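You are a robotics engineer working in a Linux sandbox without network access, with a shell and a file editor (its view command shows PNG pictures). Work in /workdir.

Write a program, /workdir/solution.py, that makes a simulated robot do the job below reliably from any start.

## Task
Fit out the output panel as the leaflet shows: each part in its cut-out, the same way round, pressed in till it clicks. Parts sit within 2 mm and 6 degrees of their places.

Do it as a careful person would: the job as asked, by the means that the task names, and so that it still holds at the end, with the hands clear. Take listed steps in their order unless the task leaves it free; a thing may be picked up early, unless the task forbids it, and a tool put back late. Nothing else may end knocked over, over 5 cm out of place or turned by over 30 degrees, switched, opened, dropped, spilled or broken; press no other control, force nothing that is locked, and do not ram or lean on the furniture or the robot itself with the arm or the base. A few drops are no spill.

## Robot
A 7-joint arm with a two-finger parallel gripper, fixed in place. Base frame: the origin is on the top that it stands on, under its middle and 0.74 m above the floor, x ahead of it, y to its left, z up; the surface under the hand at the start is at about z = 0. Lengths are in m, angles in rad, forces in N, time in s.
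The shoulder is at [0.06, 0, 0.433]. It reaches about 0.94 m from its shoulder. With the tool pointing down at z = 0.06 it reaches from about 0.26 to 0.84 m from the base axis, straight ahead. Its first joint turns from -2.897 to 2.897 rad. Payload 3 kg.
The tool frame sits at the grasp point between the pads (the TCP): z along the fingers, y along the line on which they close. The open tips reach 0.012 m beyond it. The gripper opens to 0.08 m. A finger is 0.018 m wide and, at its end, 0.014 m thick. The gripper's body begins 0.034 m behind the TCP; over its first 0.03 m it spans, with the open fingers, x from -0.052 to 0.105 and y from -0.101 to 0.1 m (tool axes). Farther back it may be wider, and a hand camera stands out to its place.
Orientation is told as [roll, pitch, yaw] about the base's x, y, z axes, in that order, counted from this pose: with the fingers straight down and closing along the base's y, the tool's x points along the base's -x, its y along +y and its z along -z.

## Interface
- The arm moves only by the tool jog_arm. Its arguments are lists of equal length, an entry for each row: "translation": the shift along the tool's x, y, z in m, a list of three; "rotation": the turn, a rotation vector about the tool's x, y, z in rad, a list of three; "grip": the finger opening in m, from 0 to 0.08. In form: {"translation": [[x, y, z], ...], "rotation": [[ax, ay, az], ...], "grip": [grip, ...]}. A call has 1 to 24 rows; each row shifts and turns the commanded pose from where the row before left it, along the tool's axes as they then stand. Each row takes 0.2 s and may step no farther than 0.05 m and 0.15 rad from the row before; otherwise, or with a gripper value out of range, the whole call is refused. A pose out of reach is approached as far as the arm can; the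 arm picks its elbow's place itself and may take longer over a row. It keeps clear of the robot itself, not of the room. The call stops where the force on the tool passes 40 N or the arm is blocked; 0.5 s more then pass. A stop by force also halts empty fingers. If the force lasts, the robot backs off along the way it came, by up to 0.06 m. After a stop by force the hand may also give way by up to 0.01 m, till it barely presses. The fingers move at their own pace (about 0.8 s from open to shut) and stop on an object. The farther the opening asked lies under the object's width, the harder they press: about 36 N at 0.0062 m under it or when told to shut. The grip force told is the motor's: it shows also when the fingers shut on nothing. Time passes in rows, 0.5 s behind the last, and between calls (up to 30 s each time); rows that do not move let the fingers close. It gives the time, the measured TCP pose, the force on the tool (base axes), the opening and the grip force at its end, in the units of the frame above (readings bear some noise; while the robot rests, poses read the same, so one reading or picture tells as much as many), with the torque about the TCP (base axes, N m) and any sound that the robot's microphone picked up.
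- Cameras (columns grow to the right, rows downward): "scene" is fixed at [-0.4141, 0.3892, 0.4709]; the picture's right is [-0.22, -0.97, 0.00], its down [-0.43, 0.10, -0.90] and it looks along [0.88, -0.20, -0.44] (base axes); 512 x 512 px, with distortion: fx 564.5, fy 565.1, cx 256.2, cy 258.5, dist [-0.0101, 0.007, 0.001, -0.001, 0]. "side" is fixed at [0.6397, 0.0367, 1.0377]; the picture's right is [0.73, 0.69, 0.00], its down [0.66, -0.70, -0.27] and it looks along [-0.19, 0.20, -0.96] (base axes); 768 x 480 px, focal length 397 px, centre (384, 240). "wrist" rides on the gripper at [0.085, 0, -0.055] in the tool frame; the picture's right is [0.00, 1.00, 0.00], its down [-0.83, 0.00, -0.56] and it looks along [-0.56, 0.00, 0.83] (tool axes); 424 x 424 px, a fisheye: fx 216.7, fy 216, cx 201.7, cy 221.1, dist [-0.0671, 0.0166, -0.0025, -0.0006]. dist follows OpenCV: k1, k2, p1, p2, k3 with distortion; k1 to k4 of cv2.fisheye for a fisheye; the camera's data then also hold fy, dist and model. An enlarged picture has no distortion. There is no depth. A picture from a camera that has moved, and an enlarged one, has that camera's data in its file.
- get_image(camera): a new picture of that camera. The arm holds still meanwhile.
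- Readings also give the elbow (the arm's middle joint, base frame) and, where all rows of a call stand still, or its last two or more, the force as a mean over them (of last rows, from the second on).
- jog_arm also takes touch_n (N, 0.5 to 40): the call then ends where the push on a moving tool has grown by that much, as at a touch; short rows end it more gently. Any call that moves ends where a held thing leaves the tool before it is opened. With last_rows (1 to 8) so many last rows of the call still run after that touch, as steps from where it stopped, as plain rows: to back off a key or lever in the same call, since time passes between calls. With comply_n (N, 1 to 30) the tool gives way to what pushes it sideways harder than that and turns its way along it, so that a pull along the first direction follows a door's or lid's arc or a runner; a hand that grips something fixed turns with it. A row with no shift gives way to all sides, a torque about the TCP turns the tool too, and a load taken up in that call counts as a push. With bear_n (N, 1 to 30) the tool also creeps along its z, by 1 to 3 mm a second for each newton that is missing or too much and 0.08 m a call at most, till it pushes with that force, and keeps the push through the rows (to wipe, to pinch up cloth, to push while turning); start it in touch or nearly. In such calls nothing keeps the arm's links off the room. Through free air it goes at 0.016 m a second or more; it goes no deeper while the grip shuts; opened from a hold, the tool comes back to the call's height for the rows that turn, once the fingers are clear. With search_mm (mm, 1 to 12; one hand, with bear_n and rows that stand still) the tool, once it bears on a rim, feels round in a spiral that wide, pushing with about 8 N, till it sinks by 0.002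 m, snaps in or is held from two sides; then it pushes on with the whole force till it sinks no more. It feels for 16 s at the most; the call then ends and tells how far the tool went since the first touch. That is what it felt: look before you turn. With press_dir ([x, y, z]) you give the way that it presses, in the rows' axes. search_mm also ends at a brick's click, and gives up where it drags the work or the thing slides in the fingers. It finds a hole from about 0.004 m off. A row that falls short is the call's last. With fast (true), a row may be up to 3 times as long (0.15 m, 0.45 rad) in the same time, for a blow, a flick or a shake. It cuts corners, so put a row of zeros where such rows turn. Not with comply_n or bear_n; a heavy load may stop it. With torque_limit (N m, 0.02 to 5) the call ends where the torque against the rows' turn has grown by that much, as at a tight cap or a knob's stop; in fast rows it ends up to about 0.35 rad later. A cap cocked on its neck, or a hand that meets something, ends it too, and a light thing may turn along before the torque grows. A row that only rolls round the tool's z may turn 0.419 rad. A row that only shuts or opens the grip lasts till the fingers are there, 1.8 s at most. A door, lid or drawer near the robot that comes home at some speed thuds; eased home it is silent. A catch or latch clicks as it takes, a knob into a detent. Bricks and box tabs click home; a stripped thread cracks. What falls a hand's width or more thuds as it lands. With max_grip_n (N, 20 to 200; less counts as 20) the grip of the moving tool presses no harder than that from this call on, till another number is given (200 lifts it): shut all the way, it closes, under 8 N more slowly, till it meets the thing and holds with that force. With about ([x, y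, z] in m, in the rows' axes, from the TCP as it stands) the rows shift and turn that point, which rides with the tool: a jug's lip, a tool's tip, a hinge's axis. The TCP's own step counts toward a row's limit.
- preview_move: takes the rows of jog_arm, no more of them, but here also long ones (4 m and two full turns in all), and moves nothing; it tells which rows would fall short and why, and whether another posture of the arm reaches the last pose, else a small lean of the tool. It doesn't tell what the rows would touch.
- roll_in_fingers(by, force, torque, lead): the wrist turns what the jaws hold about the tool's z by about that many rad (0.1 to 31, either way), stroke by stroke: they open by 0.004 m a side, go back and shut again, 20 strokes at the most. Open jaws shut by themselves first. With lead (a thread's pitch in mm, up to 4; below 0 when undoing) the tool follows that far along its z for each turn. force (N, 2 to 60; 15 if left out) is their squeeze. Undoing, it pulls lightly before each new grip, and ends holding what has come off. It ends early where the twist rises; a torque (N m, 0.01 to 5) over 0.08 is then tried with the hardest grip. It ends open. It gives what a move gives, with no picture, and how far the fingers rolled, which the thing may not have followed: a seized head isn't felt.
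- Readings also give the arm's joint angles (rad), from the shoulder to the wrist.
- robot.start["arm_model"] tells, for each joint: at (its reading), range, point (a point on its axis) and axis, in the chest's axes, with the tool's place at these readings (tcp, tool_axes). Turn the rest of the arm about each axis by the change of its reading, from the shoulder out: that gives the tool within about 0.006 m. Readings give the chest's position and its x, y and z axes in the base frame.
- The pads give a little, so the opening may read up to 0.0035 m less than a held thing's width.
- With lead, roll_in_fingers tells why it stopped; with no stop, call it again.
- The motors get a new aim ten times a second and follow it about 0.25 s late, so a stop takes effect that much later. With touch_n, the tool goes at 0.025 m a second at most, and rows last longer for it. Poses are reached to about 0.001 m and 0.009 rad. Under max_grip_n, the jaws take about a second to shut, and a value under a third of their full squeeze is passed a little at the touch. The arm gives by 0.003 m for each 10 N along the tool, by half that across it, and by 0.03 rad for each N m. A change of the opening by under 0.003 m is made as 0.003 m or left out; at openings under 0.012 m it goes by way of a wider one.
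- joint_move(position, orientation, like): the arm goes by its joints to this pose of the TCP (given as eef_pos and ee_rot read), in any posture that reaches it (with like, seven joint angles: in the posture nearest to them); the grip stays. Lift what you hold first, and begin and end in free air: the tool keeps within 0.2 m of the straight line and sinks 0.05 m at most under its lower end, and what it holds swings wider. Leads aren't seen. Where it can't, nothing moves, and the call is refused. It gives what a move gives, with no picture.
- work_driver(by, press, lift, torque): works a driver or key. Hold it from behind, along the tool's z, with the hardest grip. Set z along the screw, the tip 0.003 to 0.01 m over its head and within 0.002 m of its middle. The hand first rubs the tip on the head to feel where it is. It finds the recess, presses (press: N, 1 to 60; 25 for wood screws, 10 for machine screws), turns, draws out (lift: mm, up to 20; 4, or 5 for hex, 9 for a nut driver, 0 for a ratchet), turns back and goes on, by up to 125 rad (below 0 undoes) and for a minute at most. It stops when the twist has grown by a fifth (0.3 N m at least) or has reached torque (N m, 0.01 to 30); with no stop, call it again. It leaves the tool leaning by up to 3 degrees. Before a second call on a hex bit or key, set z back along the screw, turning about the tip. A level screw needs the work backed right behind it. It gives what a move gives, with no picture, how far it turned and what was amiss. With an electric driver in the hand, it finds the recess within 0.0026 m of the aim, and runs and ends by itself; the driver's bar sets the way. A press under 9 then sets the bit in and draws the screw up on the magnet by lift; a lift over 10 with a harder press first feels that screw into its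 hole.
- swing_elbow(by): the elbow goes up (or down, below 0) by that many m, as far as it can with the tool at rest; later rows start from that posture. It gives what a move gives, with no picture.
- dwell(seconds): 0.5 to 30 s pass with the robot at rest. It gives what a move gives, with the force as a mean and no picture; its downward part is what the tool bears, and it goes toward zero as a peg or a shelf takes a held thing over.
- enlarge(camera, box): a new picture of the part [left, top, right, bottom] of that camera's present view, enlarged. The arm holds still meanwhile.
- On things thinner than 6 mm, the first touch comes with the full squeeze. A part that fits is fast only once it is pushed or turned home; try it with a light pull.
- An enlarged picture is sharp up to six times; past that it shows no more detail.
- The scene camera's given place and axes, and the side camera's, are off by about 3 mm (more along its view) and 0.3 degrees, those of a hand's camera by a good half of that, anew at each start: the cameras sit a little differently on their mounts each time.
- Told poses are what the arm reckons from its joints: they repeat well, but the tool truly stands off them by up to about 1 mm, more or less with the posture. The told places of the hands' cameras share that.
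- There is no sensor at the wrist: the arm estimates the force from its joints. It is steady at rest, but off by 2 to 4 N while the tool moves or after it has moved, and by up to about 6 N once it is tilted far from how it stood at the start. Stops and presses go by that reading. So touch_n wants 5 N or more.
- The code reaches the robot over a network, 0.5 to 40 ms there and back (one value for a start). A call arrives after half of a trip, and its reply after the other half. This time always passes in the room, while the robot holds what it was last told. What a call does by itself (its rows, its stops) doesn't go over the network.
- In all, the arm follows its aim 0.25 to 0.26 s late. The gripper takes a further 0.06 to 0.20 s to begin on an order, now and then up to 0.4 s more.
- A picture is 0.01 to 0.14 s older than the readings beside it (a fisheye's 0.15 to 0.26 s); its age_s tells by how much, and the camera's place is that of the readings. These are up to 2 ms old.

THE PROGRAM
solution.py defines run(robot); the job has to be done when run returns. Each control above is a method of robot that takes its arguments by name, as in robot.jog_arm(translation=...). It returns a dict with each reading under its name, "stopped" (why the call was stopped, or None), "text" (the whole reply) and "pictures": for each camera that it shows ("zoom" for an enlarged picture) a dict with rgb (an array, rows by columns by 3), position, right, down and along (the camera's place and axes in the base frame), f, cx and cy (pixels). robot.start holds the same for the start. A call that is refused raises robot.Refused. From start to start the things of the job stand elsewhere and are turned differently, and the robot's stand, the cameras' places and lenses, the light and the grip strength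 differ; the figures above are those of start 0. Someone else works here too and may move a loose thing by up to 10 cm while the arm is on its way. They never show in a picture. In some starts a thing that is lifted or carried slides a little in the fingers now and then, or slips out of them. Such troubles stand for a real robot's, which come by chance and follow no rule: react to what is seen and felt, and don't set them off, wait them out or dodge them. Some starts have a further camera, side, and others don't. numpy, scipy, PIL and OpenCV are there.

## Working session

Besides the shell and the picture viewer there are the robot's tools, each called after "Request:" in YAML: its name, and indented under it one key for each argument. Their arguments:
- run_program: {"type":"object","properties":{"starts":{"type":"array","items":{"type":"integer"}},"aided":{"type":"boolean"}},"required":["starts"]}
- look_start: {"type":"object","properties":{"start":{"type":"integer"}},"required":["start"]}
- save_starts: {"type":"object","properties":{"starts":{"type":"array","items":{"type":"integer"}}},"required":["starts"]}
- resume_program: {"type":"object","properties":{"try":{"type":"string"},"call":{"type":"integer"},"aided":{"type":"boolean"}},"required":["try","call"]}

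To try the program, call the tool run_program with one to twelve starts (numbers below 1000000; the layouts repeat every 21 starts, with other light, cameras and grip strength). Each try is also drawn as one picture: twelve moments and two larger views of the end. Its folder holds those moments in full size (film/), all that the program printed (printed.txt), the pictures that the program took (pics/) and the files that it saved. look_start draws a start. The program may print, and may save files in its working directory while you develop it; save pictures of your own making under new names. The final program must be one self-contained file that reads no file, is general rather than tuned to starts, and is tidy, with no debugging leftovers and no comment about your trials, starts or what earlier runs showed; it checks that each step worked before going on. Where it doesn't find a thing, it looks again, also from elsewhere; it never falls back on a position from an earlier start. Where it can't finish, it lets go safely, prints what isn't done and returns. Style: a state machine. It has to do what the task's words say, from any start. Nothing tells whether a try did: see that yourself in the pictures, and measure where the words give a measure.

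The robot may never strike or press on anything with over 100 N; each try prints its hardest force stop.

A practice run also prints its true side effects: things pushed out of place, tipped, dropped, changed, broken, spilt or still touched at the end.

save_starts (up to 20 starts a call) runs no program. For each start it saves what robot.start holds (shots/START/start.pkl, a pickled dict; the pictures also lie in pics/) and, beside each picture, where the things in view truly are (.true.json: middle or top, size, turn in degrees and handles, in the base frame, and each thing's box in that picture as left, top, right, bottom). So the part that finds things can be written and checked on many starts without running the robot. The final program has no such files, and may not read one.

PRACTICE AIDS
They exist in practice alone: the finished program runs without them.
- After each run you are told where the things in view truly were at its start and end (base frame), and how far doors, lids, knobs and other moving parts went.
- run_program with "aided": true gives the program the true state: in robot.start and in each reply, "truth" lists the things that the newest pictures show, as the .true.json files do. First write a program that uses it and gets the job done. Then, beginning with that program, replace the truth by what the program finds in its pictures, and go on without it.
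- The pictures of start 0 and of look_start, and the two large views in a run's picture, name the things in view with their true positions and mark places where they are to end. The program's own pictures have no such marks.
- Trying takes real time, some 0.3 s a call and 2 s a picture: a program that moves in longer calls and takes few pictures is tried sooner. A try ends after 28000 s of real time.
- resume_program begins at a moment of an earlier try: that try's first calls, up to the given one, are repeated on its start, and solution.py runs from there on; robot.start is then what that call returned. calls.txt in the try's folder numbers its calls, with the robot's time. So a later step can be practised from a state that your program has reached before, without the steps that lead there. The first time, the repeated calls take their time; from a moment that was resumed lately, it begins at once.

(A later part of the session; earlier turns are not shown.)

```bash
cd /workdir; wc -l src/*.py; cat src/70_planning.py
```

```text
    18 src/00_head.py
    87 src/10_geometry.py
   216 src/15_shapes.py
   117 src/20_things.py
   119 src/30_kinematics.py
   237 src/40_vision.py
    99 src/50_bench.py
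   364 src/55_recognition.py
   231 src/60_arm.py
   344 src/70_planning.py
   440 src/80_job.py
  2272 total
# ---------------------------------------------------------------------------------------------
# Planning how to take a part and where to put it
# ---------------------------------------------------------------------------------------------

FINGER_ROOM, HAND_ROOM, ARM_ROOM = 1.5 * MM, 4 * MM, 8 * MM
LANE = 60 * MM
STEP_COST = 10.0        # what one more pick counts for, against the comfort of a grasp


@dataclass
class Grasps:
    """Tool poses in a part's frame; the pads meet `widths` and must open past `spans`."""
    poses: np.ndarray
    widths: np.ndarray
    spans: np.ndarray
    costs: np.ndarray

    def __getitem__(self, which):
        return Grasps(self.poses[which], self.widths[which], self.spans[which], self.costs[which])


def collect_grasps(kind, spots, angles, depths):
    """Grasps round spots given as (frame with y across the jaws, width, span, cost, highest pad corner)."""
    angle, depth = grid(angles, depths).T
    around = make_pose(about_y(angle) @ TOOL_DOWN) @ shift(np.outer(depth - FINGERTIP, Z))
    pad = np.array([[x, 0, z] for x in (-9, 9) for z in (-7, 12)]) * MM
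    found = []
    for frame, width, span, cost, ceiling in spots:
        poses = frame @ around
        keep = ((carry(poses, pad)[..., 2].max(1) < ceiling)
                & (carry(invert(poses), kind.shape.corners)[..., 2].min(1) > -30 * MM))
        same = np.ones(keep.sum())
        found.append((poses[keep], width * same, span * same, cost + np.maximum(9 - depth[keep] / MM, 0) ** 2 / 14))
    return Grasps(*(np.concatenate(column) for column in zip(*found)))


def sides(kind):
    """For each way across a part: the turn about its axis, the body's and the flange's measures."""
    for degrees in range(0, 360, 15 if kind.round else 90):
        order = -1 if degrees % 180 else 1
        body, flange = (np.resize(size, 2)[::order] * MM for size in (kind.body, kind.flange))
        yield make_pose(about_z(degrees * DEG)), body, flange


@cache
def any_grasps(kind):
    """Grasps across the flange, across the body and from face to foot."""
    band, spots = (kind.neck + kind.face) / 2 * MM, []
    for spin, body, flange in sides(kind):
        for along in [0] if kind.round else np.linspace(-1, 1, 5) * (flange[0] / 2 - 5 * MM):
            cost = 0.6 * kind.round + 25 * abs(along)
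            spots.append((spin @ shift([along, 0, band]), flange[1], flange[1], cost, np.inf))
        for along in [0] if kind.round else np.linspace(-1, 1, 3) * (body[0] / 2 - 6 * MM):
            for height, cost in ((7, 0.3), (11, 0.0), (15, 0.0)):
                spots.append((spin @ shift([along, 0, height * MM]), body[1], flange[1], cost + 25 * abs(along),
                              (kind.neck - 1.5) * MM))
    offsets = [np.linspace(-1, 1, 3) * (3 if kind.round else side / 2 - 6) * MM for side in np.resize(kind.body, 2)]
    for flip, x, y in product((1, -1), *offsets):
        frame = make_pose(turn(flip * np.pi / 2 * X), [x, y, kind.height / 2 * MM])
        cost = (400 if kind.round else 25) * np.hypot(x, y) + 6 * np.isfinite(kind.ledge)
        spots.append((frame, kind.height * MM, kind.height * MM, cost, np.inf))
    return collect_grasps(kind, spots, np.arange(0, 360, 5) * DEG, np.array([3, 5, 8, 11]) * MM)


@cache
def top_grasps(kind):
    """Grasps across the middle of the flange from above, for fitting."""
    band = (kind.neck + kind.face) / 2 * MM
    spots = [(spin @ shift(band * Z), flange[1], flange[1], 0.0, np.inf) for spin, _, flange in sides(kind)]
    return collect_grasps(kind, spots, np.array([0, -8, 8, -16, 16]) * DEG, np.array([9, 6]) * MM)


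def hand_room(tools, spans, gap, obstacles):
    """By how much the opening fingers and the hand keep more than their least room from obstacles."""
    room = clearance(finger_boxes(spans, gap).at(tools), obstacles, 8 * MM) - FINGER_ROOM
    rest = room > 0
    room[rest] = np.minimum(room[rest], (clearance(HAND_BOXES.at(tools[rest]), obstacles) - HAND_ROOM) / 2)
    return room


@dataclass
class Station:
    """A tool pose at the work, the straight lane to it, and the posture at the lane's mouth."""
    tool: np.ndarray
    mouth: np.ndarray
    joints: np.ndarray
    opening: float
    cost: float


def stations(tools, spans, obstacles, gaps, lanes=3, limit=None, costs=0.0):
    """Where the hand has room and the arm reaches: the index of each such tool pose and its station."""
    spans, costs = np.broadcast_to(spans, len(tools)), costs + np.zeros(len(tools))
    best, openings, mouths = np.full(len(tools), np.inf), spans.copy(), tools.copy()
    across, ahead = tools[:, :3, 1], tools[:, :3, 2]
    rising = unit(Z - across * across[:, 2:])
    level = np.cross(across, rising)
    ways = [rising, -ahead, unit(0.15 * rising - level * np.sign(np.sum(level * ahead, 1))[:, None])]
    index = np.flatnonzero(np.isfinite(costs))
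    for gap in sorted(gaps):
        room = hand_room(tools[index], spans[index], gap, obstacles)
        index, room = index[room > 0], room[room > 0]
        cost = 1.5 * np.maximum(1 - room / (3 * MM), 0) + max(6 - gap / MM, 0) ** 2 / 10
        better = cost <= best[index]
        best[index[better]], openings[index[better]] = cost[better], spans[index[better]] + 2 * gap
    index = np.flatnonzero(np.isfinite(best))
    joints, effort = best_postures(tools[index])
    best[index] += costs[index] + 0.5 * effort
    keep = np.isfinite(effort) & (clearance(arm_boxes(joints), obstacles) > ARM_ROOM)
    order = np.argsort(best[index[keep]])[:limit]
    index, joints = index[keep][order], joints[keep][order]
    found = []
    for number, way in enumerate(ways[:lanes]):
        clear = np.ones(len(index), bool)
        for distance in (8 * MM, 20 * MM, 38 * MM, LANE):
            mouths[index] = shift(distance * way[index]) @ tools[index]
            clear &= hand_room(mouths[index], openings[index], 0, obstacles) > 0
        entry = best_postures(mouths[index], joints)[0]
        clear &= (length(entry - joints) < 0.9) & (room_to_move(entry, HAND_BOXES, obstacles) > ARM_ROOM)
        found += [(i, Station(tools[i], mouths[i].copy(), q, openings[i], best[i] + 0.3 * number))
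                  for i, q in zip(index[clear], entry[clear])]
        index, joints = index[~clear], joints[~clear]
    return sorted(found, key=lambda item: item[1].cost)


@dataclass
class Placing:
    """Where a held part is to be let go: in a slot or, if there is none, at a better place."""
    station: Station
    goal: np.ndarray
    slot: Slot = None


@dataclass
class Move:
    """How a part is taken and where it goes; `grasp` holds just one."""
    grasp: Grasps
    pick: Station
    placing: Placing

    @property
    def cost(self):
        return self.pick.cost + self.placing.station.cost


def plan_seating(part, grasp, slot, bench):
    """The best way to set a part that is held by this grasp into its cut-out, or None."""
    kind = part.kind
    yaws = np.arange(24) * 15 * DEG if kind.round else np.arange(kind.turns if kind.cue is None else 1) * np.pi
    seats = bench.pallet @ slot.seat @ make_pose(about_z(yaws))
    short_of_seat = np.arange(7, kind.neck - 7, 1.5) * MM
    goals = raised(seats[:, None], short_of_seat).reshape(-1, 4, 4)
    tools = goals @ grasp.poses[0]
    costs = (np.tile(80 * short_of_seat, len(seats)) + 0.2 * angle_between(goals[:, :3, 0], part.pose[:3, 0])
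             + bench.staleness(tools))
    options = stations(tools, grasp.spans, bench.obstacles(without=[part]), [3.5 * MM], 1, costs=costs)
    return next((Placing(station, goals[i], slot) for i, station in options), None)


def plan_fitting(part, slot, bench):
    """The best way to take an upright part from above and set it into its cut-out, or None."""
    grasps = top_grasps(part.kind)
    tools = part.pose @ grasps.poses
    picks = stations(tools, grasps.spans, bench.obstacles(without=[part]), (6 * MM, 3.5 * MM, 2 * MM), 1,
                     costs=grasps.costs + 6 * angle_between(tools[:, :3, 2], -Z) + bench.staleness(tools))
    moves = [Move(grasps[[i]], pick, plan_seating(part, grasps[[i]], slot, bench)) for i, pick in picks[:8]]
    return min((move for move in moves if move.placing), key=lambda move: move.cost, default=None)


def room_overhead(points, part, bench):
    """How much room the hand's body has over these points."""
    return clearance(Boxes.of(((-1, 1), (-1, 1), (160, 161))).at(shift(points)), bench.obstacles([part]), 0.11)


def room_beside(points, part, bench):
    """The gap between a part at these points and the nearest other one."""
    return np.min([length(points - other.centre) - other.kind.shape.radius for other in bench.parts([part])]
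                  + [np.ones(len(points))], 0) - part.kind.shape.radius


def resting_spots(part, bench):
    """Level places for a part, how cramped or out of the way each is, and which lie in the open."""
    points = grid(np.arange(-240, 341, 30), [-265, -235, -200, -165, -140, -104, -75, -20, 25, 75]) * MM
    disc = sphere_points(300)[:, :2]
    foot = np.hypot(*np.resize(part.kind.body, 2)) / (2.8 if part.kind.round else 2)
    heights = ground_height(points[:, None] + disc * (foot + 4) * MM)
    points = np.c_[points, heights[:, 0]][(np.ptp(heights, axis=1) == 0) & (heights[:, 0] < 30 * MM)]
    spots = carry(bench.pallet, points)
    overhead, beside = room_overhead(spots, part, bench), room_beside(spots, part, bench)
    walled = ground_height(points[:, None, :2] + disc * 40 * MM).max(1) > points[:, 2] + 10 * MM
    in_the_open = (ground_height(points[:, None, :2] + disc * 105 * MM).max(1) == 0) & (beside > 50 * MM)
    costs = (20 * (0.11 - overhead) + 30 * np.maximum(0.06 - beside, 0) + 0.7 * walled + length(points[:, :2])
             + 12 * np.maximum(np.abs(length((spots - SHOULDER)[:, :2]) - 0.5) - 0.07, 0))
    order = np.argsort(costs)
    order = order[beside[order] > 20 * MM]
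    raised_up = points[order, 2] > 0
    best = np.r_[order[in_the_open[order]][:5], order[raised_up][:9], order[~in_the_open[order] & ~raised_up][:4]]
    return spots[best], costs[best], in_the_open[best]


def ways_up(part, grasps):
    """Ways to put a held part down: the grasp's index, the direction that is up in the part's frame,
    and a cost for the picks that it then still needs."""
    index = np.arange(len(grasps.poses))
    across = grasps.poses[:, :3, 1]
    lateral = index[np.abs(across[:, 2]) < 0.6]
    lean_costs = ((4, 1.2), (8, 4 if part.kind.round else 2), (90, STEP_COST))
    leans = [(0, 0)] + [(sign * lean, cost) for sign in (1, -1) for lean, cost in lean_costs]
    if not part.kind.round:
        leans += [(15, 5), (-15, 5)]
    picks_left = 1.2 + (part.tilt > 60 * DEG) + (part.tilt > 110 * DEG)
    ways = [(lateral, turn(across[lateral] * lean * DEG) @ Z, cost) for lean, cost in leans
            if cost < STEP_COST or part.tilt > 110 * DEG]
    ways.append((index, np.tile(part.pose[2, :3], (len(index), 1)), STEP_COST * picks_left))
    return (np.concatenate([way[0] for way in ways]), np.vstack([way[1] for way in ways]),
            np.concatenate([np.full(len(way[0]), way[2]) for way in ways]))


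def standing(kind, ups):
    """Poses of a part with its lowest corner at height 0 and its middle over the origin."""
    axis = unit(np.cross(ups, Z) + 1e-9 * X)
    poses = make_pose(turn(axis * angle_between(ups, Z)[:, None])) @ shift(-kind.shape.middle)
    return raised(poses, -carry(poses, kind.shape.corners)[..., 2].min(1))


def plan_placing(part, grasps, costs, bench):
    """Which of the grasps to use, and where to put the part down with it (None if there is no way)."""
    obstacles = bench.obstacles(without=[part])
    spots, spot_costs, in_the_open = resting_spots(part, bench)
    yaws = np.arange(0, 360, 22.5) * DEG
    grounds = make_pose(about_z(yaws), spots[:, None]).reshape(-1, 4, 4)
    index, ups, total = ways_up(part, grasps)
    poses = standing(part.kind, ups)
    floor = Boxes.of(((-900, 900), (-900, 900), (-200, 0)))
    fingers = finger_boxes(grasps.spans[index], 4 * MM).at(poses @ grasps.poses[index])
    drop = np.maximum(FINGER_ROOM + 0.5 * MM - clearance(fingers, floor), 0)
    poses = raised(poses, drop)
    tools = poses @ grasps.poses[index]
    low = clearance(HAND_BOXES.at(tools), floor)
    total = (total + costs[index] + 200 * np.maximum(2 * HAND_ROOM - low, 0) + 1000 * drop
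             + angle_between(tools[:, :3, 2], -Z) ** 2)
    possible = (low > -16 * MM) & (drop < np.where(ups[:, 2] > 0.9, 0.5 * MM, 8 * MM))
    found, failed = [], []
    for k in np.flatnonzero(possible)[np.argsort(total[possible])]:
        if len(found) == 3 or len(failed) == 40 or any(total[k] > placing.station.cost for _, placing in found):
            break
        if any(length(tools[k, 2] - other) < 0.003 for other in failed):
            continue
        place_costs = total[k] + np.repeat(spot_costs + 5 * ~in_the_open * (ups[k, 2] < 0.9), len(yaws))
        place_costs += 1.5 * np.maximum((grounds @ poses[k])[:, :3, 2] @ unit((spots[0] - SHOULDER) * (1 - Z)), 0)
        place_costs += bench.staleness(grounds @ tools[k])
        options = stations(grounds @ tools[k], grasps.spans[index[k]], obstacles, [4 * MM], 1, 20, place_costs)
        found += [(index[k], Placing(station, grounds[j] @ poses[k])) for j, station in options[:1]]
        failed += [] if options else [tools[k, 2]]
    return min(found, key=lambda item: item[1].station.cost, default=(0, None))


def plan_transfer(part, bench, slack=0.0):
    """The best way to stand a part up or, failing that, to get it nearer to that; or None.

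    Where the hand cannot come square to the part it comes twisted, and the jaws turn the part.
    With `slack` the fingers may come that much nearer to things than usual.
    """
    grasps, obstacles = any_grasps(part.kind), bench.obstacles(without=[part]).grown(-slack)
    tools = part.pose @ grasps.poses
    downward = (tools[:, 2, 2] < -0.3) & (np.abs(tools[:, 2, 1]) < 0.8)
    grasps, tools, moves = grasps[downward], tools[downward], []
    spots = carry(tools, 5 * MM * Z)
    levelling = unit(np.cross(Z, tools[:, :3, 1])) * np.clip(tools[:, 2, 1:2], -7 * DEG, 7 * DEG)
    for degrees, levelled in [(0, 0)] + [(degrees, 1) for degrees in (0, 15, -15, 30, -30, 45, -45)]:
        penalty = 0.35 * abs(degrees) + levelled
        if any(move.cost < penalty + 5 for move in moves):
            break
        twisted = nudge(tools, np.c_[0 * levelling, levelled * levelling], spots)
        twisted = nudge(twisted, np.r_[0, 0, 0, 0, 0, degrees * DEG], spots)
        spans = 2 * np.abs(carry(invert(twisted) @ part.pose, part.kind.shape.corners)[..., 1]).max(1)
        fits = np.flatnonzero(spans < FULL_OPENING - 12 * MM)
        costs = grasps.costs[fits] + penalty + bench.staleness(twisted[fits])
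        picks = stations(twisted[fits], spans[fits], obstacles, (6 * MM, 3.5 * MM, 2 * MM), costs=costs)
        if not picks:
            continue
        chosen = grasps[fits[[i for i, _ in picks]]]
        i, placing = plan_placing(part, chosen, np.array([pick.cost for _, pick in picks]), bench)
        if placing:
            placing.station.cost -= picks[i][1].cost
            moves.append(Move(chosen[[i]], picks[i][1], placing))
    return min(moves, key=lambda move: move.cost, default=None)


def plan_move(part, slot, bench):
    """The next move for a part: into the slot if it is ready for that, else a step towards it."""
    ready = part.kind is slot.kind and part.tilt < 5 * DEG and part.facing_known
    return (ready and plan_fitting(part, slot, bench) or plan_transfer(part, bench)
            or plan_transfer(part, bench, 1.2 * MM) or plan_transfer(part, bench, 2.2 * MM))


def hardship(centres, part, bench):
    """How far off, overhung or hemmed in a part would lie with its middle at these points."""
    on_pallet = carry(invert(bench.pallet), centres)
    around = ground_height(on_pallet[:, None, :2] + sphere_points(300)[:, :2] * (part.kind.shape.radius + 25 * MM))
    walled = np.mean(around > ground_height(on_pallet)[:, None], 1)
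    return (30 * np.maximum(length(centres - SHOULDER) - 0.85, 0) - 20 * room_overhead(centres, part, bench)
            + 4 * walled + 30 * np.maximum(0.04 - room_beside(centres, part, bench), 0))


def bearing_spots(part):
    """Level places on top of a part, over its body so that it does not tip under a finger."""
    kind, back = part.kind, invert(part.pose)
    across = [np.linspace(-1, 1, 3) * (1 if kind.round else side / 2 - 3) for side in np.resize(kind.body, 2)]
    above = carry(part.pose, grid(*across, np.linspace(5, kind.neck - 4, 3)) * MM) + 0.1 * Z
    depth, _, normal = kind.shape.cast(carry(back, above), np.tile(-back[:3, 2], (len(above), 1)))
    spots = []
    for spot in (above - np.outer(np.minimum(depth, 1), Z))[normal @ back[:3, 2] > 0.96]:
        if all(length(spot - other) > 5 * MM for other in spots):
            spots.append(spot)
    return np.reshape(spots, (-1, 3))


def plan_drag(part, bench, rng):
    """Where the shut fingertips can bear on a part, and the pull that draws it to a better place; or None."""
    obstacles, outward = bench.obstacles(without=[part]), part.centre - SHOULDER
    tilt, azimuth, roll = grid([5, 22, 35, 45, 53, 60, 66], range(0, 360, 20), range(0, 360, 30)).T * DEG
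    axes = about_z(azimuth + np.arctan2(outward[1], outward[0])) @ about_y(-tilt) @ TOOL_DOWN @ about_z(roll)
    tips = carry(make_pose(axes), rectangle(13, 28, FINGERTIP / MM))
    lowest = tips[..., 2:] < tips[..., 2:].min(1, keepdims=True) + 0.5 * MM
    contact = np.sum(tips * lowest, 1) / lowest.sum(1)
    lifted = raised(part.pose, 6 * MM)
    least_room = min(clearance(part.boxes.at(raised(np.eye(4), [6 * MM])), obstacles)[0], 2 * MM) - 0.2 * MM
    angle, distance = grid(np.arange(0, 360, 15) * DEG, [0.025, 0.05]).T
    pulls = distance[:, None] * (about_z(angle) @ X)
    for share in (0.2, 0.4, 0.7, 1):
        pulls = pulls[clearance(part.kind.boxes.at(shift(share * pulls) @ lifted), obstacles) > least_room]
    gains = hardship(part.centre[None], part, bench) - hardship(part.centre + pulls, part, bench)
    pulls, gains, options = pulls[gains > 0.2], gains[gains > 0.2], []
    for spot in bearing_spots(part) if len(pulls) else ():
        costs = 40 * length((spot - part.centre)[:2]) + 0.5 * tilt + 0.5 * (lowest.sum(1) < 2) + 0.3 * rng.random(len(axes))
        for _, station in stations(make_pose(axes, spot - contact), 0.0, obstacles, [0.0], 2, 40, costs)[:5]:
            clear = np.ones(len(pulls), bool)
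            for tools in (shift(pulls / 2) @ station.tool, shift(pulls) @ station.tool, shift(pulls) @ station.mouth):
                joints, effort = best_postures(tools, np.tile(station.joints, (len(tools), 1)))
                clear &= ((hand_room(tools, np.zeros(len(tools)), 0, obstacles) > 0) & np.isfinite(effort)
                          & (clearance(arm_boxes(joints), obstacles) > ARM_ROOM))
            options += [(station.cost - 3 * gain, station, pull) for gain, pull in zip(gains[clear], pulls[clear])]
    return min(options, key=lambda option: option[0])[1:] if options else None
```

```bash
cd /workdir; cat src/80_job.py
```

```text
# ---------------------------------------------------------------------------------------------
# The job
# ---------------------------------------------------------------------------------------------

GRIP_FORCE, INSERT_FORCE, PRESS_FORCE = 30.0, 10.0, 30.0
CATCH_HEIGHT = 12.5 * MM    # a part that stands less proud than this is held by its catches
HOVER = 2.5 * MM            # of a part's foot over the panel, while it is lined up
PICKS_PER_PART, PRESSES_PER_PART = 14, 5
REGIONS = [(-250, 0), (270, 0), (10, -130), (10, 130), (-300, -250), (300, -250), (-480, 0), (480, 0)]


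class Stuck(Exception):
    """The job cannot go on."""


def likely_holds(hold, grasp):
    """A part's poses in the tool's frame once the jaws have centred it and turned it square, or not quite."""
    pad = carry(hold @ grasp, 5 * MM * Z)
    across = hold[:3, :3] @ grasp[:3, 1]
    squaring = unit(np.cross(across, Y)) * angle_between(across, Y)
    return [nudge(hold, np.r_[-pad[1] * Y, share * squaring], pad) for share in (1, 0.75, 0.5, 0.25, 0)]


class Job:
    """A state machine: each state is a method that does one step, checks it and returns the next."""

    def __init__(self, robot):
        self.arm = Arm(robot)
        self.rng = np.random.default_rng(0)
        self.bench = None
        self.hints, self.regions, self.sweeps = [], list(REGIONS), 0
        self.awkward = []                       # where the parts lie that the hand could not get at
        self.part = self.move = None
        self.hold, self.other_holds = None, []  # the held part's pose in the tool's frame
        self.pallet = None                      # as it shows from over the cut-out in hand
        self.proud = 0.0                        # by how much a pressed part stands over its seat
        self.picks = self.presses = self.snaps = 0

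    def run(self):
        state = self.rise
        while state:
            try:
                state = state()
            except Exception as reason:         # whatever stops the job, the hand lets go safely
                print(f'Cannot go on: {reason}')
                state = None if state == self.let_go else self.let_go
        self.report()

    @property
    def slot(self):
        """The next cut-out in the leaflet's order."""
        return next((slot for slot in SLOTS if self.bench is None or slot not in self.bench.fitted), None)

    # --- Finding the way about -------------------------------------------------------------------

    def rise(self):
        """Lifts the hand for a wide view and brings the arm away from the post on its stand."""
        arm = self.arm
        arm.grip = 0.0
        arm.line(raised(arm.pose, max(0.02, 0.38 - arm.pose[2, 3])), 0.04)
        for _ in range(8):
            if clearance(arm_boxes(arm.joints[None]), POST_BOX, 0.08)[0] > 0.07:
                break
            arm.line(nudge(arm.aim, np.r_[0, 0, 0, 0, 0, -0.15 * np.sign(arm.joints[0])], SHOULDER), 0.04)
        return self.locate_pallet

    def locate_pallet(self):
        arm = self.arm
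        for heading in (None, 0.0, 0.8, -0.8):
            if heading is not None:
                arm.travel(np.array([heading, -0.2, 0, 2.2, 0, 1.15, 0]), STAND_BOXES)
            view = arm.overview()
            pallet, score = find_pallet(view)
            pallet, support = fit_edges([view], FIXTURE, pallet, (10, 7, 5, 4), free=(1, 1, 0, 0, 0, 1))
            if score > 0.3 and support > 0.45:
                self.bench = Bench(pallet)
                return self.locate_leaflet
        raise Stuck('the panel is nowhere to be seen')

    def locate_leaflet(self):
        """Finds the board that the leaflet stands on, so as to keep clear of it."""
        bench, views = self.bench, []
        for slants in ((20, 20), (35, 5)):
            views += self.arm.look_round(bench, [bench.point(x, 200, 80) for x in (-130, 130)], 0.2, 0.48, slants)
            leaflet, support = find_leaflet(views, bench.pallet)
            if support > 0.35:
                bench.leaflet = leaflet
                break
        return self.measure_panel

    def measure_panel(self):
        bench, views = self.bench, []
        for enough, slants in ((0.7, (35, 5, 48, 20)), (0.3, (20, 35, 20, 35))):
            views += self.arm.look_round(bench, bench.panel_halves, 0.065, 0.22, slants)
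            pallet, mount, share = calibrate(views, bench.pallet)
            if share > enough:
                bench.pallet, self.arm.mount = pallet, mount
                bench.white = panel_colour(views, bench)
                return self.choose
        raise Stuck('the cut-outs of the panel cannot be made out')

    # --- Finding the parts -----------------------------------------------------------------------

    def choose(self):
        """Decides which part to deal with next."""
        bench, slot = self.bench, self.slot
        if slot is None:
            return self.final_check
        options = [part for part in bench.loose if part.kind is slot.kind]
        if not options or any(map(bench.missing, KINDS)) and (self.hints or self.regions):
            return self.search
        self.part = min(options, key=lambda part: part.tilt)
        return self.inspect

    def search(self):
        """Looks for missing parts: closely where something was noticed, else over the next region."""
        bench = self.bench
        if self.hints:
            self.look_closely(self.hints.pop(0))
        elif self.regions:
            x, y = self.regions.pop(0)
            tiles = [bench.point(x + i, y + j, 15) for i in (-90, 90) for j in (-100, 100)]
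            slants = (35, 5, 48) if self.sweeps else (20, 20, 35)
            views = self.arm.look_round(bench, tiles, 0.12, 0.38, slants)
            self.hints = interpret(views, bench, bench.point(x, y, 0), (200, 220), self.rng)[1][:6]
        elif self.sweeps < 2:
            self.regions, self.sweeps = list(REGIONS), self.sweeps + 1
        else:
            raise Stuck(f'no {self.slot.kind.name} can be found')
        return self.choose

    def look_closely(self, point, slants=(35, 35, 35)):
        views = self.arm.look_round(self.bench, [point], 0.05, 0.19, slants)
        return interpret(views, self.bench, point, (45, 45), self.rng)[0]

    def inspect(self):
        """Measures just how the chosen part lies."""
        kind, point = self.part.kind, self.part.centre
        for slants in ((35, 35, 35), (5, 20, 48, 48)):
            found = [part for part in self.look_closely(point, slants) if part.kind is kind]
            if found:
                self.part = min(found, key=lambda part: length(part.centre - point))
                if self.part.facing_known or self.part.tilt > 5 * DEG:
                    return self.plan
        return self.plan if found else self.lose(point)

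    def lose(self, point):
        """Forgets a part that is no longer where it was, and has it looked for round a point."""
        if self.part in self.bench.loose:
            self.bench.loose.remove(self.part)
        self.arm.load = self.hold = None
        self.count_pick()
        self.hints, self.sweeps = [], 0
        self.regions = [carry(invert(self.bench.pallet), point)[:2] / MM, *REGIONS]
        return self.choose

    def count_pick(self):
        self.picks += 1
        if self.picks > PICKS_PER_PART:
            raise Stuck(f'too many tries at the {self.slot.kind.name}')

    # --- Taking a part ---------------------------------------------------------------------------

    def plan(self):
        """Plans to fit the part or to stand it up; if it is hemmed in, turns to a neighbour first."""
        bench, part, slot = self.bench, self.part, self.slot
        self.count_pick()
        self.move = plan_move(part, slot, bench)
        if self.move:
            return self.reach
        if bench.tried:
            bench.tried = []
            return self.plan
        self.awkward.append(part.centre)
        others = [other for other in bench.loose if length(other.centre - self.awkward[0]) < 0.12
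                  and all(length(other.centre - point) > 8 * MM for point in self.awkward)]
        if not others:
            raise Stuck(f'the hand cannot get at the {slot.kind.name}')
        self.part = min(others, key=lambda other: length(other.centre - self.awkward[0]))
        return self.inspect

    def glance(self):
        """A picture of the part from where the hand is."""
        self.arm.settle()
        return self.arm.close_up(self.part.centre, self.part.kind.shape.radius + 12 * MM)

    def still_there(self, views):
        """Checks the part against the newest view, and corrects its place from all of them."""
        bench, part = self.bench, self.part
        shape, screens, reaches = part.kind.shape, bench.scenery(without=[part]), (2.5, 1.5, 1, 0.7)
        area, shown = skin_of(part.kind, 400).agreement(part.pose, [Evidence(views[-1], bench, without=[part])])
        pose, support = fit_edges(views[-1:], shape, part.pose, reaches, screens, (1, 1, 0, 0, 0, 0))
        if shown > 80 and support + max(area / shown, -0.1) < 0.5:
            return False
        if len(views) > 1:
            pose, support = fit_edges(views, shape, part.pose, reaches, screens, (1, 1, 1, 0, 0, 0))
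        if support > 0.35 and pose_gap(pose, part.pose)[0] < 4 * MM:
            part.pose = pose
        return True

    def reach(self):
        """Brings the open jaws round the part."""
        arm, part, pick = self.arm, self.part, self.move.pick
        planned = part.centre
        arm.set_grip(pick.opening)
        self.bench.tried.append(pick.tool)
        if not arm.travel(pick.joints, self.bench.obstacles()):
            return self.inspect
        views = [self.glance()]
        if not self.still_there(views):
            return self.inspect
        tool = shift(part.centre - planned) @ pick.tool
        arm.line(shift(0.75 * (pick.mouth - pick.tool)[:3, 3]) @ tool)
        arm.line(tool, 5 * MM, touch_n=10)
        if pose_gap(arm.pose, tool)[0] < 3 * MM and self.still_there([*views, self.glance()]):
            return self.grip
        return self.withdraw

    def withdraw(self):
        """Takes the open hand back from the part."""
        self.arm.set_grip(self.move.pick.opening)
        self.arm.line(self.move.pick.mouth)
        return self.inspect

    def grip(self):
        """Closes the jaws and lifts the part."""
        arm, part, grasp = self.arm, self.part, self.move.grasp
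        holds = likely_holds(invert(arm.pose) @ part.pose, grasp.poses[0])
        arm.set_grip(0, max_grip_n=GRIP_FORCE)
        if not -3.5 * MM < arm.opening - grasp.widths[0] < 2 * MM:
            return self.withdraw
        self.hold, self.other_holds, self.awkward = holds[0], holds[1:], []
        if not arm.line(self.move.pick.mouth, 5 * MM, touch_n=15) and self.holding:
            arm.line(raised(arm.pose, LANE / 2), 5 * MM)
        return self.carry_over

    # --- Carrying it -----------------------------------------------------------------------------

    @property
    def holding(self):
        return self.arm.opening > 6 * MM

    def measure_hold(self):
        """Sees how the part sits in the jaws; tells how far it has slid and turned."""
        arm, part, before = self.arm, self.part, self.hold
        part.pose = arm.pose @ self.hold
        view = self.glance()
        part.pose = arm.pose @ self.hold
        pose, support = find_in_hand(view, part, arm.pose @ np.array([self.hold, *self.other_holds]), self.bench)
        self.other_holds = []
        if support > 0.35:
            part.pose = pose
        self.hold = invert(arm.pose) @ part.pose
        arm.load = part.kind.boxes.at(self.hold)
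        return pose_gap(before, self.hold)

    def carry_over(self):
        """Takes the part to the mouth of the lane that leads to its goal."""
        arm, bench, part, move = self.arm, self.bench, self.part, self.move
        failures = 0
        for _ in range(6):
            if not self.holding:
                return self.lose(arm.pose[:3, 3])
            self.measure_hold()
            slid, turned = pose_gap(invert(self.hold), move.grasp.poses[0])
            if failures > 1 or slid > 1.5 * MM or turned > 4 * DEG:
                move.grasp.poses[0] = invert(self.hold)
                slot = move.placing.slot if failures < 2 else None
                move.placing = (slot and plan_seating(part, move.grasp, slot, bench)
                                or plan_placing(part, move.grasp, np.zeros(1), bench)[1] or move.placing)
            station = move.placing.station
            away, askew = pose_gap(arm.pose, station.mouth)
            if away < 8 * MM and askew < 5 * DEG:
                return self.line_up if move.placing.slot else self.set_down
            if not arm.travel(station.joints, bench.obstacles(without=[part])) and self.holding:
                bench.tried.append(station.tool)
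                failures += 1
        self.put_down_here()
        return self.lose(arm.pose[:3, 3])

    def set_down(self):
        """Lowers the part till it touches, and lets it go."""
        arm, placing = self.arm, self.move.placing
        tool = placing.goal @ invert(self.hold)
        if arm.line(raised(tool, 4 * MM), 5 * MM, touch_n=10):
            arm.line(raised(tool, -3 * MM), 0.7 * MM, touch_n=5)
        if not self.holding:
            return self.lose(arm.pose[:3, 3])
        self.part.pose = arm.pose @ self.hold
        self.release(placing.station.opening)
        arm.line(placing.station.mouth)
        return self.inspect if self.part.kind is self.slot.kind else self.choose

    def release(self, opening):
        self.arm.set_grip(opening)
        self.arm.load = self.hold = None

    def put_down_here(self):
        """Lowers what the hand holds till it touches, and lifts the empty hand."""
        arm = self.arm
        if self.hold is not None and self.holding:
            arm.line(raised(arm.pose, -arm.pose[2, 3]), 2 * MM, touch_n=6)
            self.release(arm.opening + 10 * MM)
        arm.line(raised(arm.pose, LANE), 5 * MM, touch_n=10)

    # --- Fitting it ------------------------------------------------------------------------------

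    @property
    def seat(self):
        """The pose that the part is to have in its cut-out."""
        placing = self.move.placing
        facing = make_pose(self.bench.pallet[:3, :3].T @ placing.goal[:3, :3])
        return self.pallet @ placing.slot.seat @ facing

    def sight_panel(self, heights, reaches):
        """Corrects the panel's place by a picture that shows it along with the held part."""
        bench, slot = self.bench, self.move.placing.slot
        view = self.arm.close_up(bench.point(slot.x, slot.y, PANEL_TOP), 0.06)
        screens = [(part.kind.shape, part.pose) for part in bench.parts()]
        pallet, support = max((fit_edges([view], PANEL_EDGES, raised(self.pallet, height * MM), reaches, screens,
                                         (1, 1, 1, 0, 0, 1)) for height in heights), key=lambda fit: fit[1])
        if support > 0.65:
            self.pallet = pallet

    def line_up(self):
        """Holds the part just over its cut-out."""
        arm = self.arm
        self.pallet, self.snaps = self.bench.pallet, arm.snaps
        self.sight_panel((0, -2.5, 2.5), (2.5, 1.8, 1.2, 0.7, 0.5))
        for _ in range(3):
            arm.line(raised(self.seat, self.part.kind.neck * MM + HOVER) @ invert(self.hold), 5 * MM, touch_n=10)
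            if not self.holding:
                return self.lose(arm.pose[:3, 3])
            slid, turned = self.measure_hold()
            if slid > 3 * MM or turned > 6 * DEG:
                break
            self.sight_panel((0,), (1.5, 1, 0.7, 0.5))
            if length((self.part.pose - self.seat)[:2, 3]) < 2 * MM:
                return self.insert
        return self.back_off

    def back_off(self):
        """Lifts the part off the panel again, for a new start."""
        self.count_pick()
        self.arm.line(raised(self.arm.pose, 40 * MM))
        return self.carry_over

    def insert(self):
        """Lowers the part into the cut-out, feeling for it if need be; lets go only once it is well inside."""
        arm, placing = self.arm, self.move.placing
        seated = self.seat @ invert(self.hold)
        on_rim = raised(seated, self.part.kind.neck * MM)
        goal = raised(seated, (placing.goal - self.bench.pallet @ placing.slot.seat)[2, 3])
        deep_enough = max(goal[2, 3] + 1.5 * MM, seated[2, 3] + CATCH_HEIGHT)
        arm.line(raised(on_rim, HOVER + 1 * MM))
        arm.push_down(goal[2, 3], INSERT_FORCE)
        arm.ease_off()
        if self.holding and arm.pose[2, 3] > deep_enough:
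            arm.feel_for_hole()
        if not self.holding:
            return self.lose(arm.pose[:3, 3])
        if arm.pose[2, 3] > deep_enough or length((arm.pose - goal)[:2, 3]) > 6 * MM:
            return self.back_off
        self.proud, self.presses = arm.pose[2, 3] - seated[2, 3], 0
        self.release(placing.station.opening)
        arm.line(raised(arm.aim, 22 * MM))
        return self.press

    def press(self):
        """Pushes the part home with the fingertips, sparing any control on it."""
        arm, kind, axes = self.arm, self.part.kind, self.move.placing.station.tool[:3, :3]
        top = carry(self.seat, (kind.face if np.isfinite(kind.ledge) else kind.height) * MM * Z)
        tip = np.array([-5 * MM * np.sign(axes[2, 0]) * (abs(axes[2, 0]) > 4 * DEG), 0, FINGERTIP])
        tool = make_pose(axes, top - axes @ tip)
        arm.set_grip(self.move.grasp.widths[0] - 2 * kind.ledge * MM)
        arm.line(raised(tool, max(arm.pose[2, 3] - tool[2, 3], 20 * MM)))
        arm.line(raised(tool, max(self.proud, 0) + 4 * MM), 3 * MM, touch_n=8)
        if arm.pose[2, 3] - tool[2, 3] < kind.neck * MM:
            arm.push_down(tool[2, 3] - 4 * MM, PRESS_FORCE, wobble=min(self.presses, 2) * 0.6 * MM)
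        self.proud, self.presses = arm.pose[2, 3] - tool[2, 3], self.presses + 1
        arm.line(raised(arm.aim, tool[2, 3] - arm.aim[2, 3] + 45 * MM))
        return self.verify

    def sits_right(self, slot, views):
        """Whether the views show a part in this slot, the right way round and not standing proud."""
        kind, seat = slot.kind, self.bench.pallet @ slot.seat
        screens, merits = [(SHEET_SCREEN, self.bench.pallet)], []
        for guess in raised(seat, np.array([0, 4, 8, 12]) * MM):
            pose, support = fit_edges(views, kind.shape, guess, (1.5, 1, 0.7), screens, (1, 1, 0, 0, 0, not kind.round))
            merits.append(support - 0.1 * pose_gap(pose, guess)[0] / MM)
        shown = Part(kind, seat)
        settle_facing(shown, views, screens)
        return merits[0] > max(0.25, max(merits) - 0.15) and pose_gap(shown.pose, seat)[1] < 45 * DEG

    def verify(self):
        """Checks by sound, depth and sight that the part is home.

        The fewer the signs, the more presses it gets before they count.  A part that sticks in
        its catches is never pulled out, as the panel would come with it.
        """
        bench, part, slot = self.bench, self.part, self.move.placing.slot
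        part.pose = bench.pallet @ slot.seat
        clicked, flush = self.arm.snaps > self.snaps, -2.5 * MM < self.proud < 3.5 * MM
        in_place = self.sits_right(slot, [self.glance()])
        signs = np.count_nonzero([clicked, flush, in_place])
        if (clicked or signs == 2) and signs + self.presses > 3:
            bench.loose.remove(part)
            bench.fitted[slot] = part
            self.picks, bench.tried = 0, []
            print(f'Fitted: {slot.kind.name}' + ('' if clicked else ' (no click was heard)'))
            return self.choose
        caught = clicked or -2.5 * MM < self.proud < CATCH_HEIGHT
        if self.presses < (PRESSES_PER_PART if caught else 2):
            return self.press
        if caught:
            raise Stuck(f'the {slot.kind.name} does not go home')
        part.pose = raised(part.pose, max(self.proud, 0))
        return self.inspect

    # --- Ending ----------------------------------------------------------------------------------

    def final_check(self):
        bench = self.bench
        views = self.arm.look_round(bench, bench.panel_halves, 0.065, 0.25, (35, 20))
        for slot in SLOTS:
            if not self.sits_right(slot, views):
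                del bench.fitted[slot]
        return None

    def let_go(self):
        self.put_down_here()
        return None

    def report(self):
        left = [slot.kind.name for slot in SLOTS if self.bench is None or slot not in self.bench.fitted]
        print(f'Not fitted: {", ".join(left)}' if left else 'All parts are fitted.')


def run(robot):
    Job(robot).run()
```

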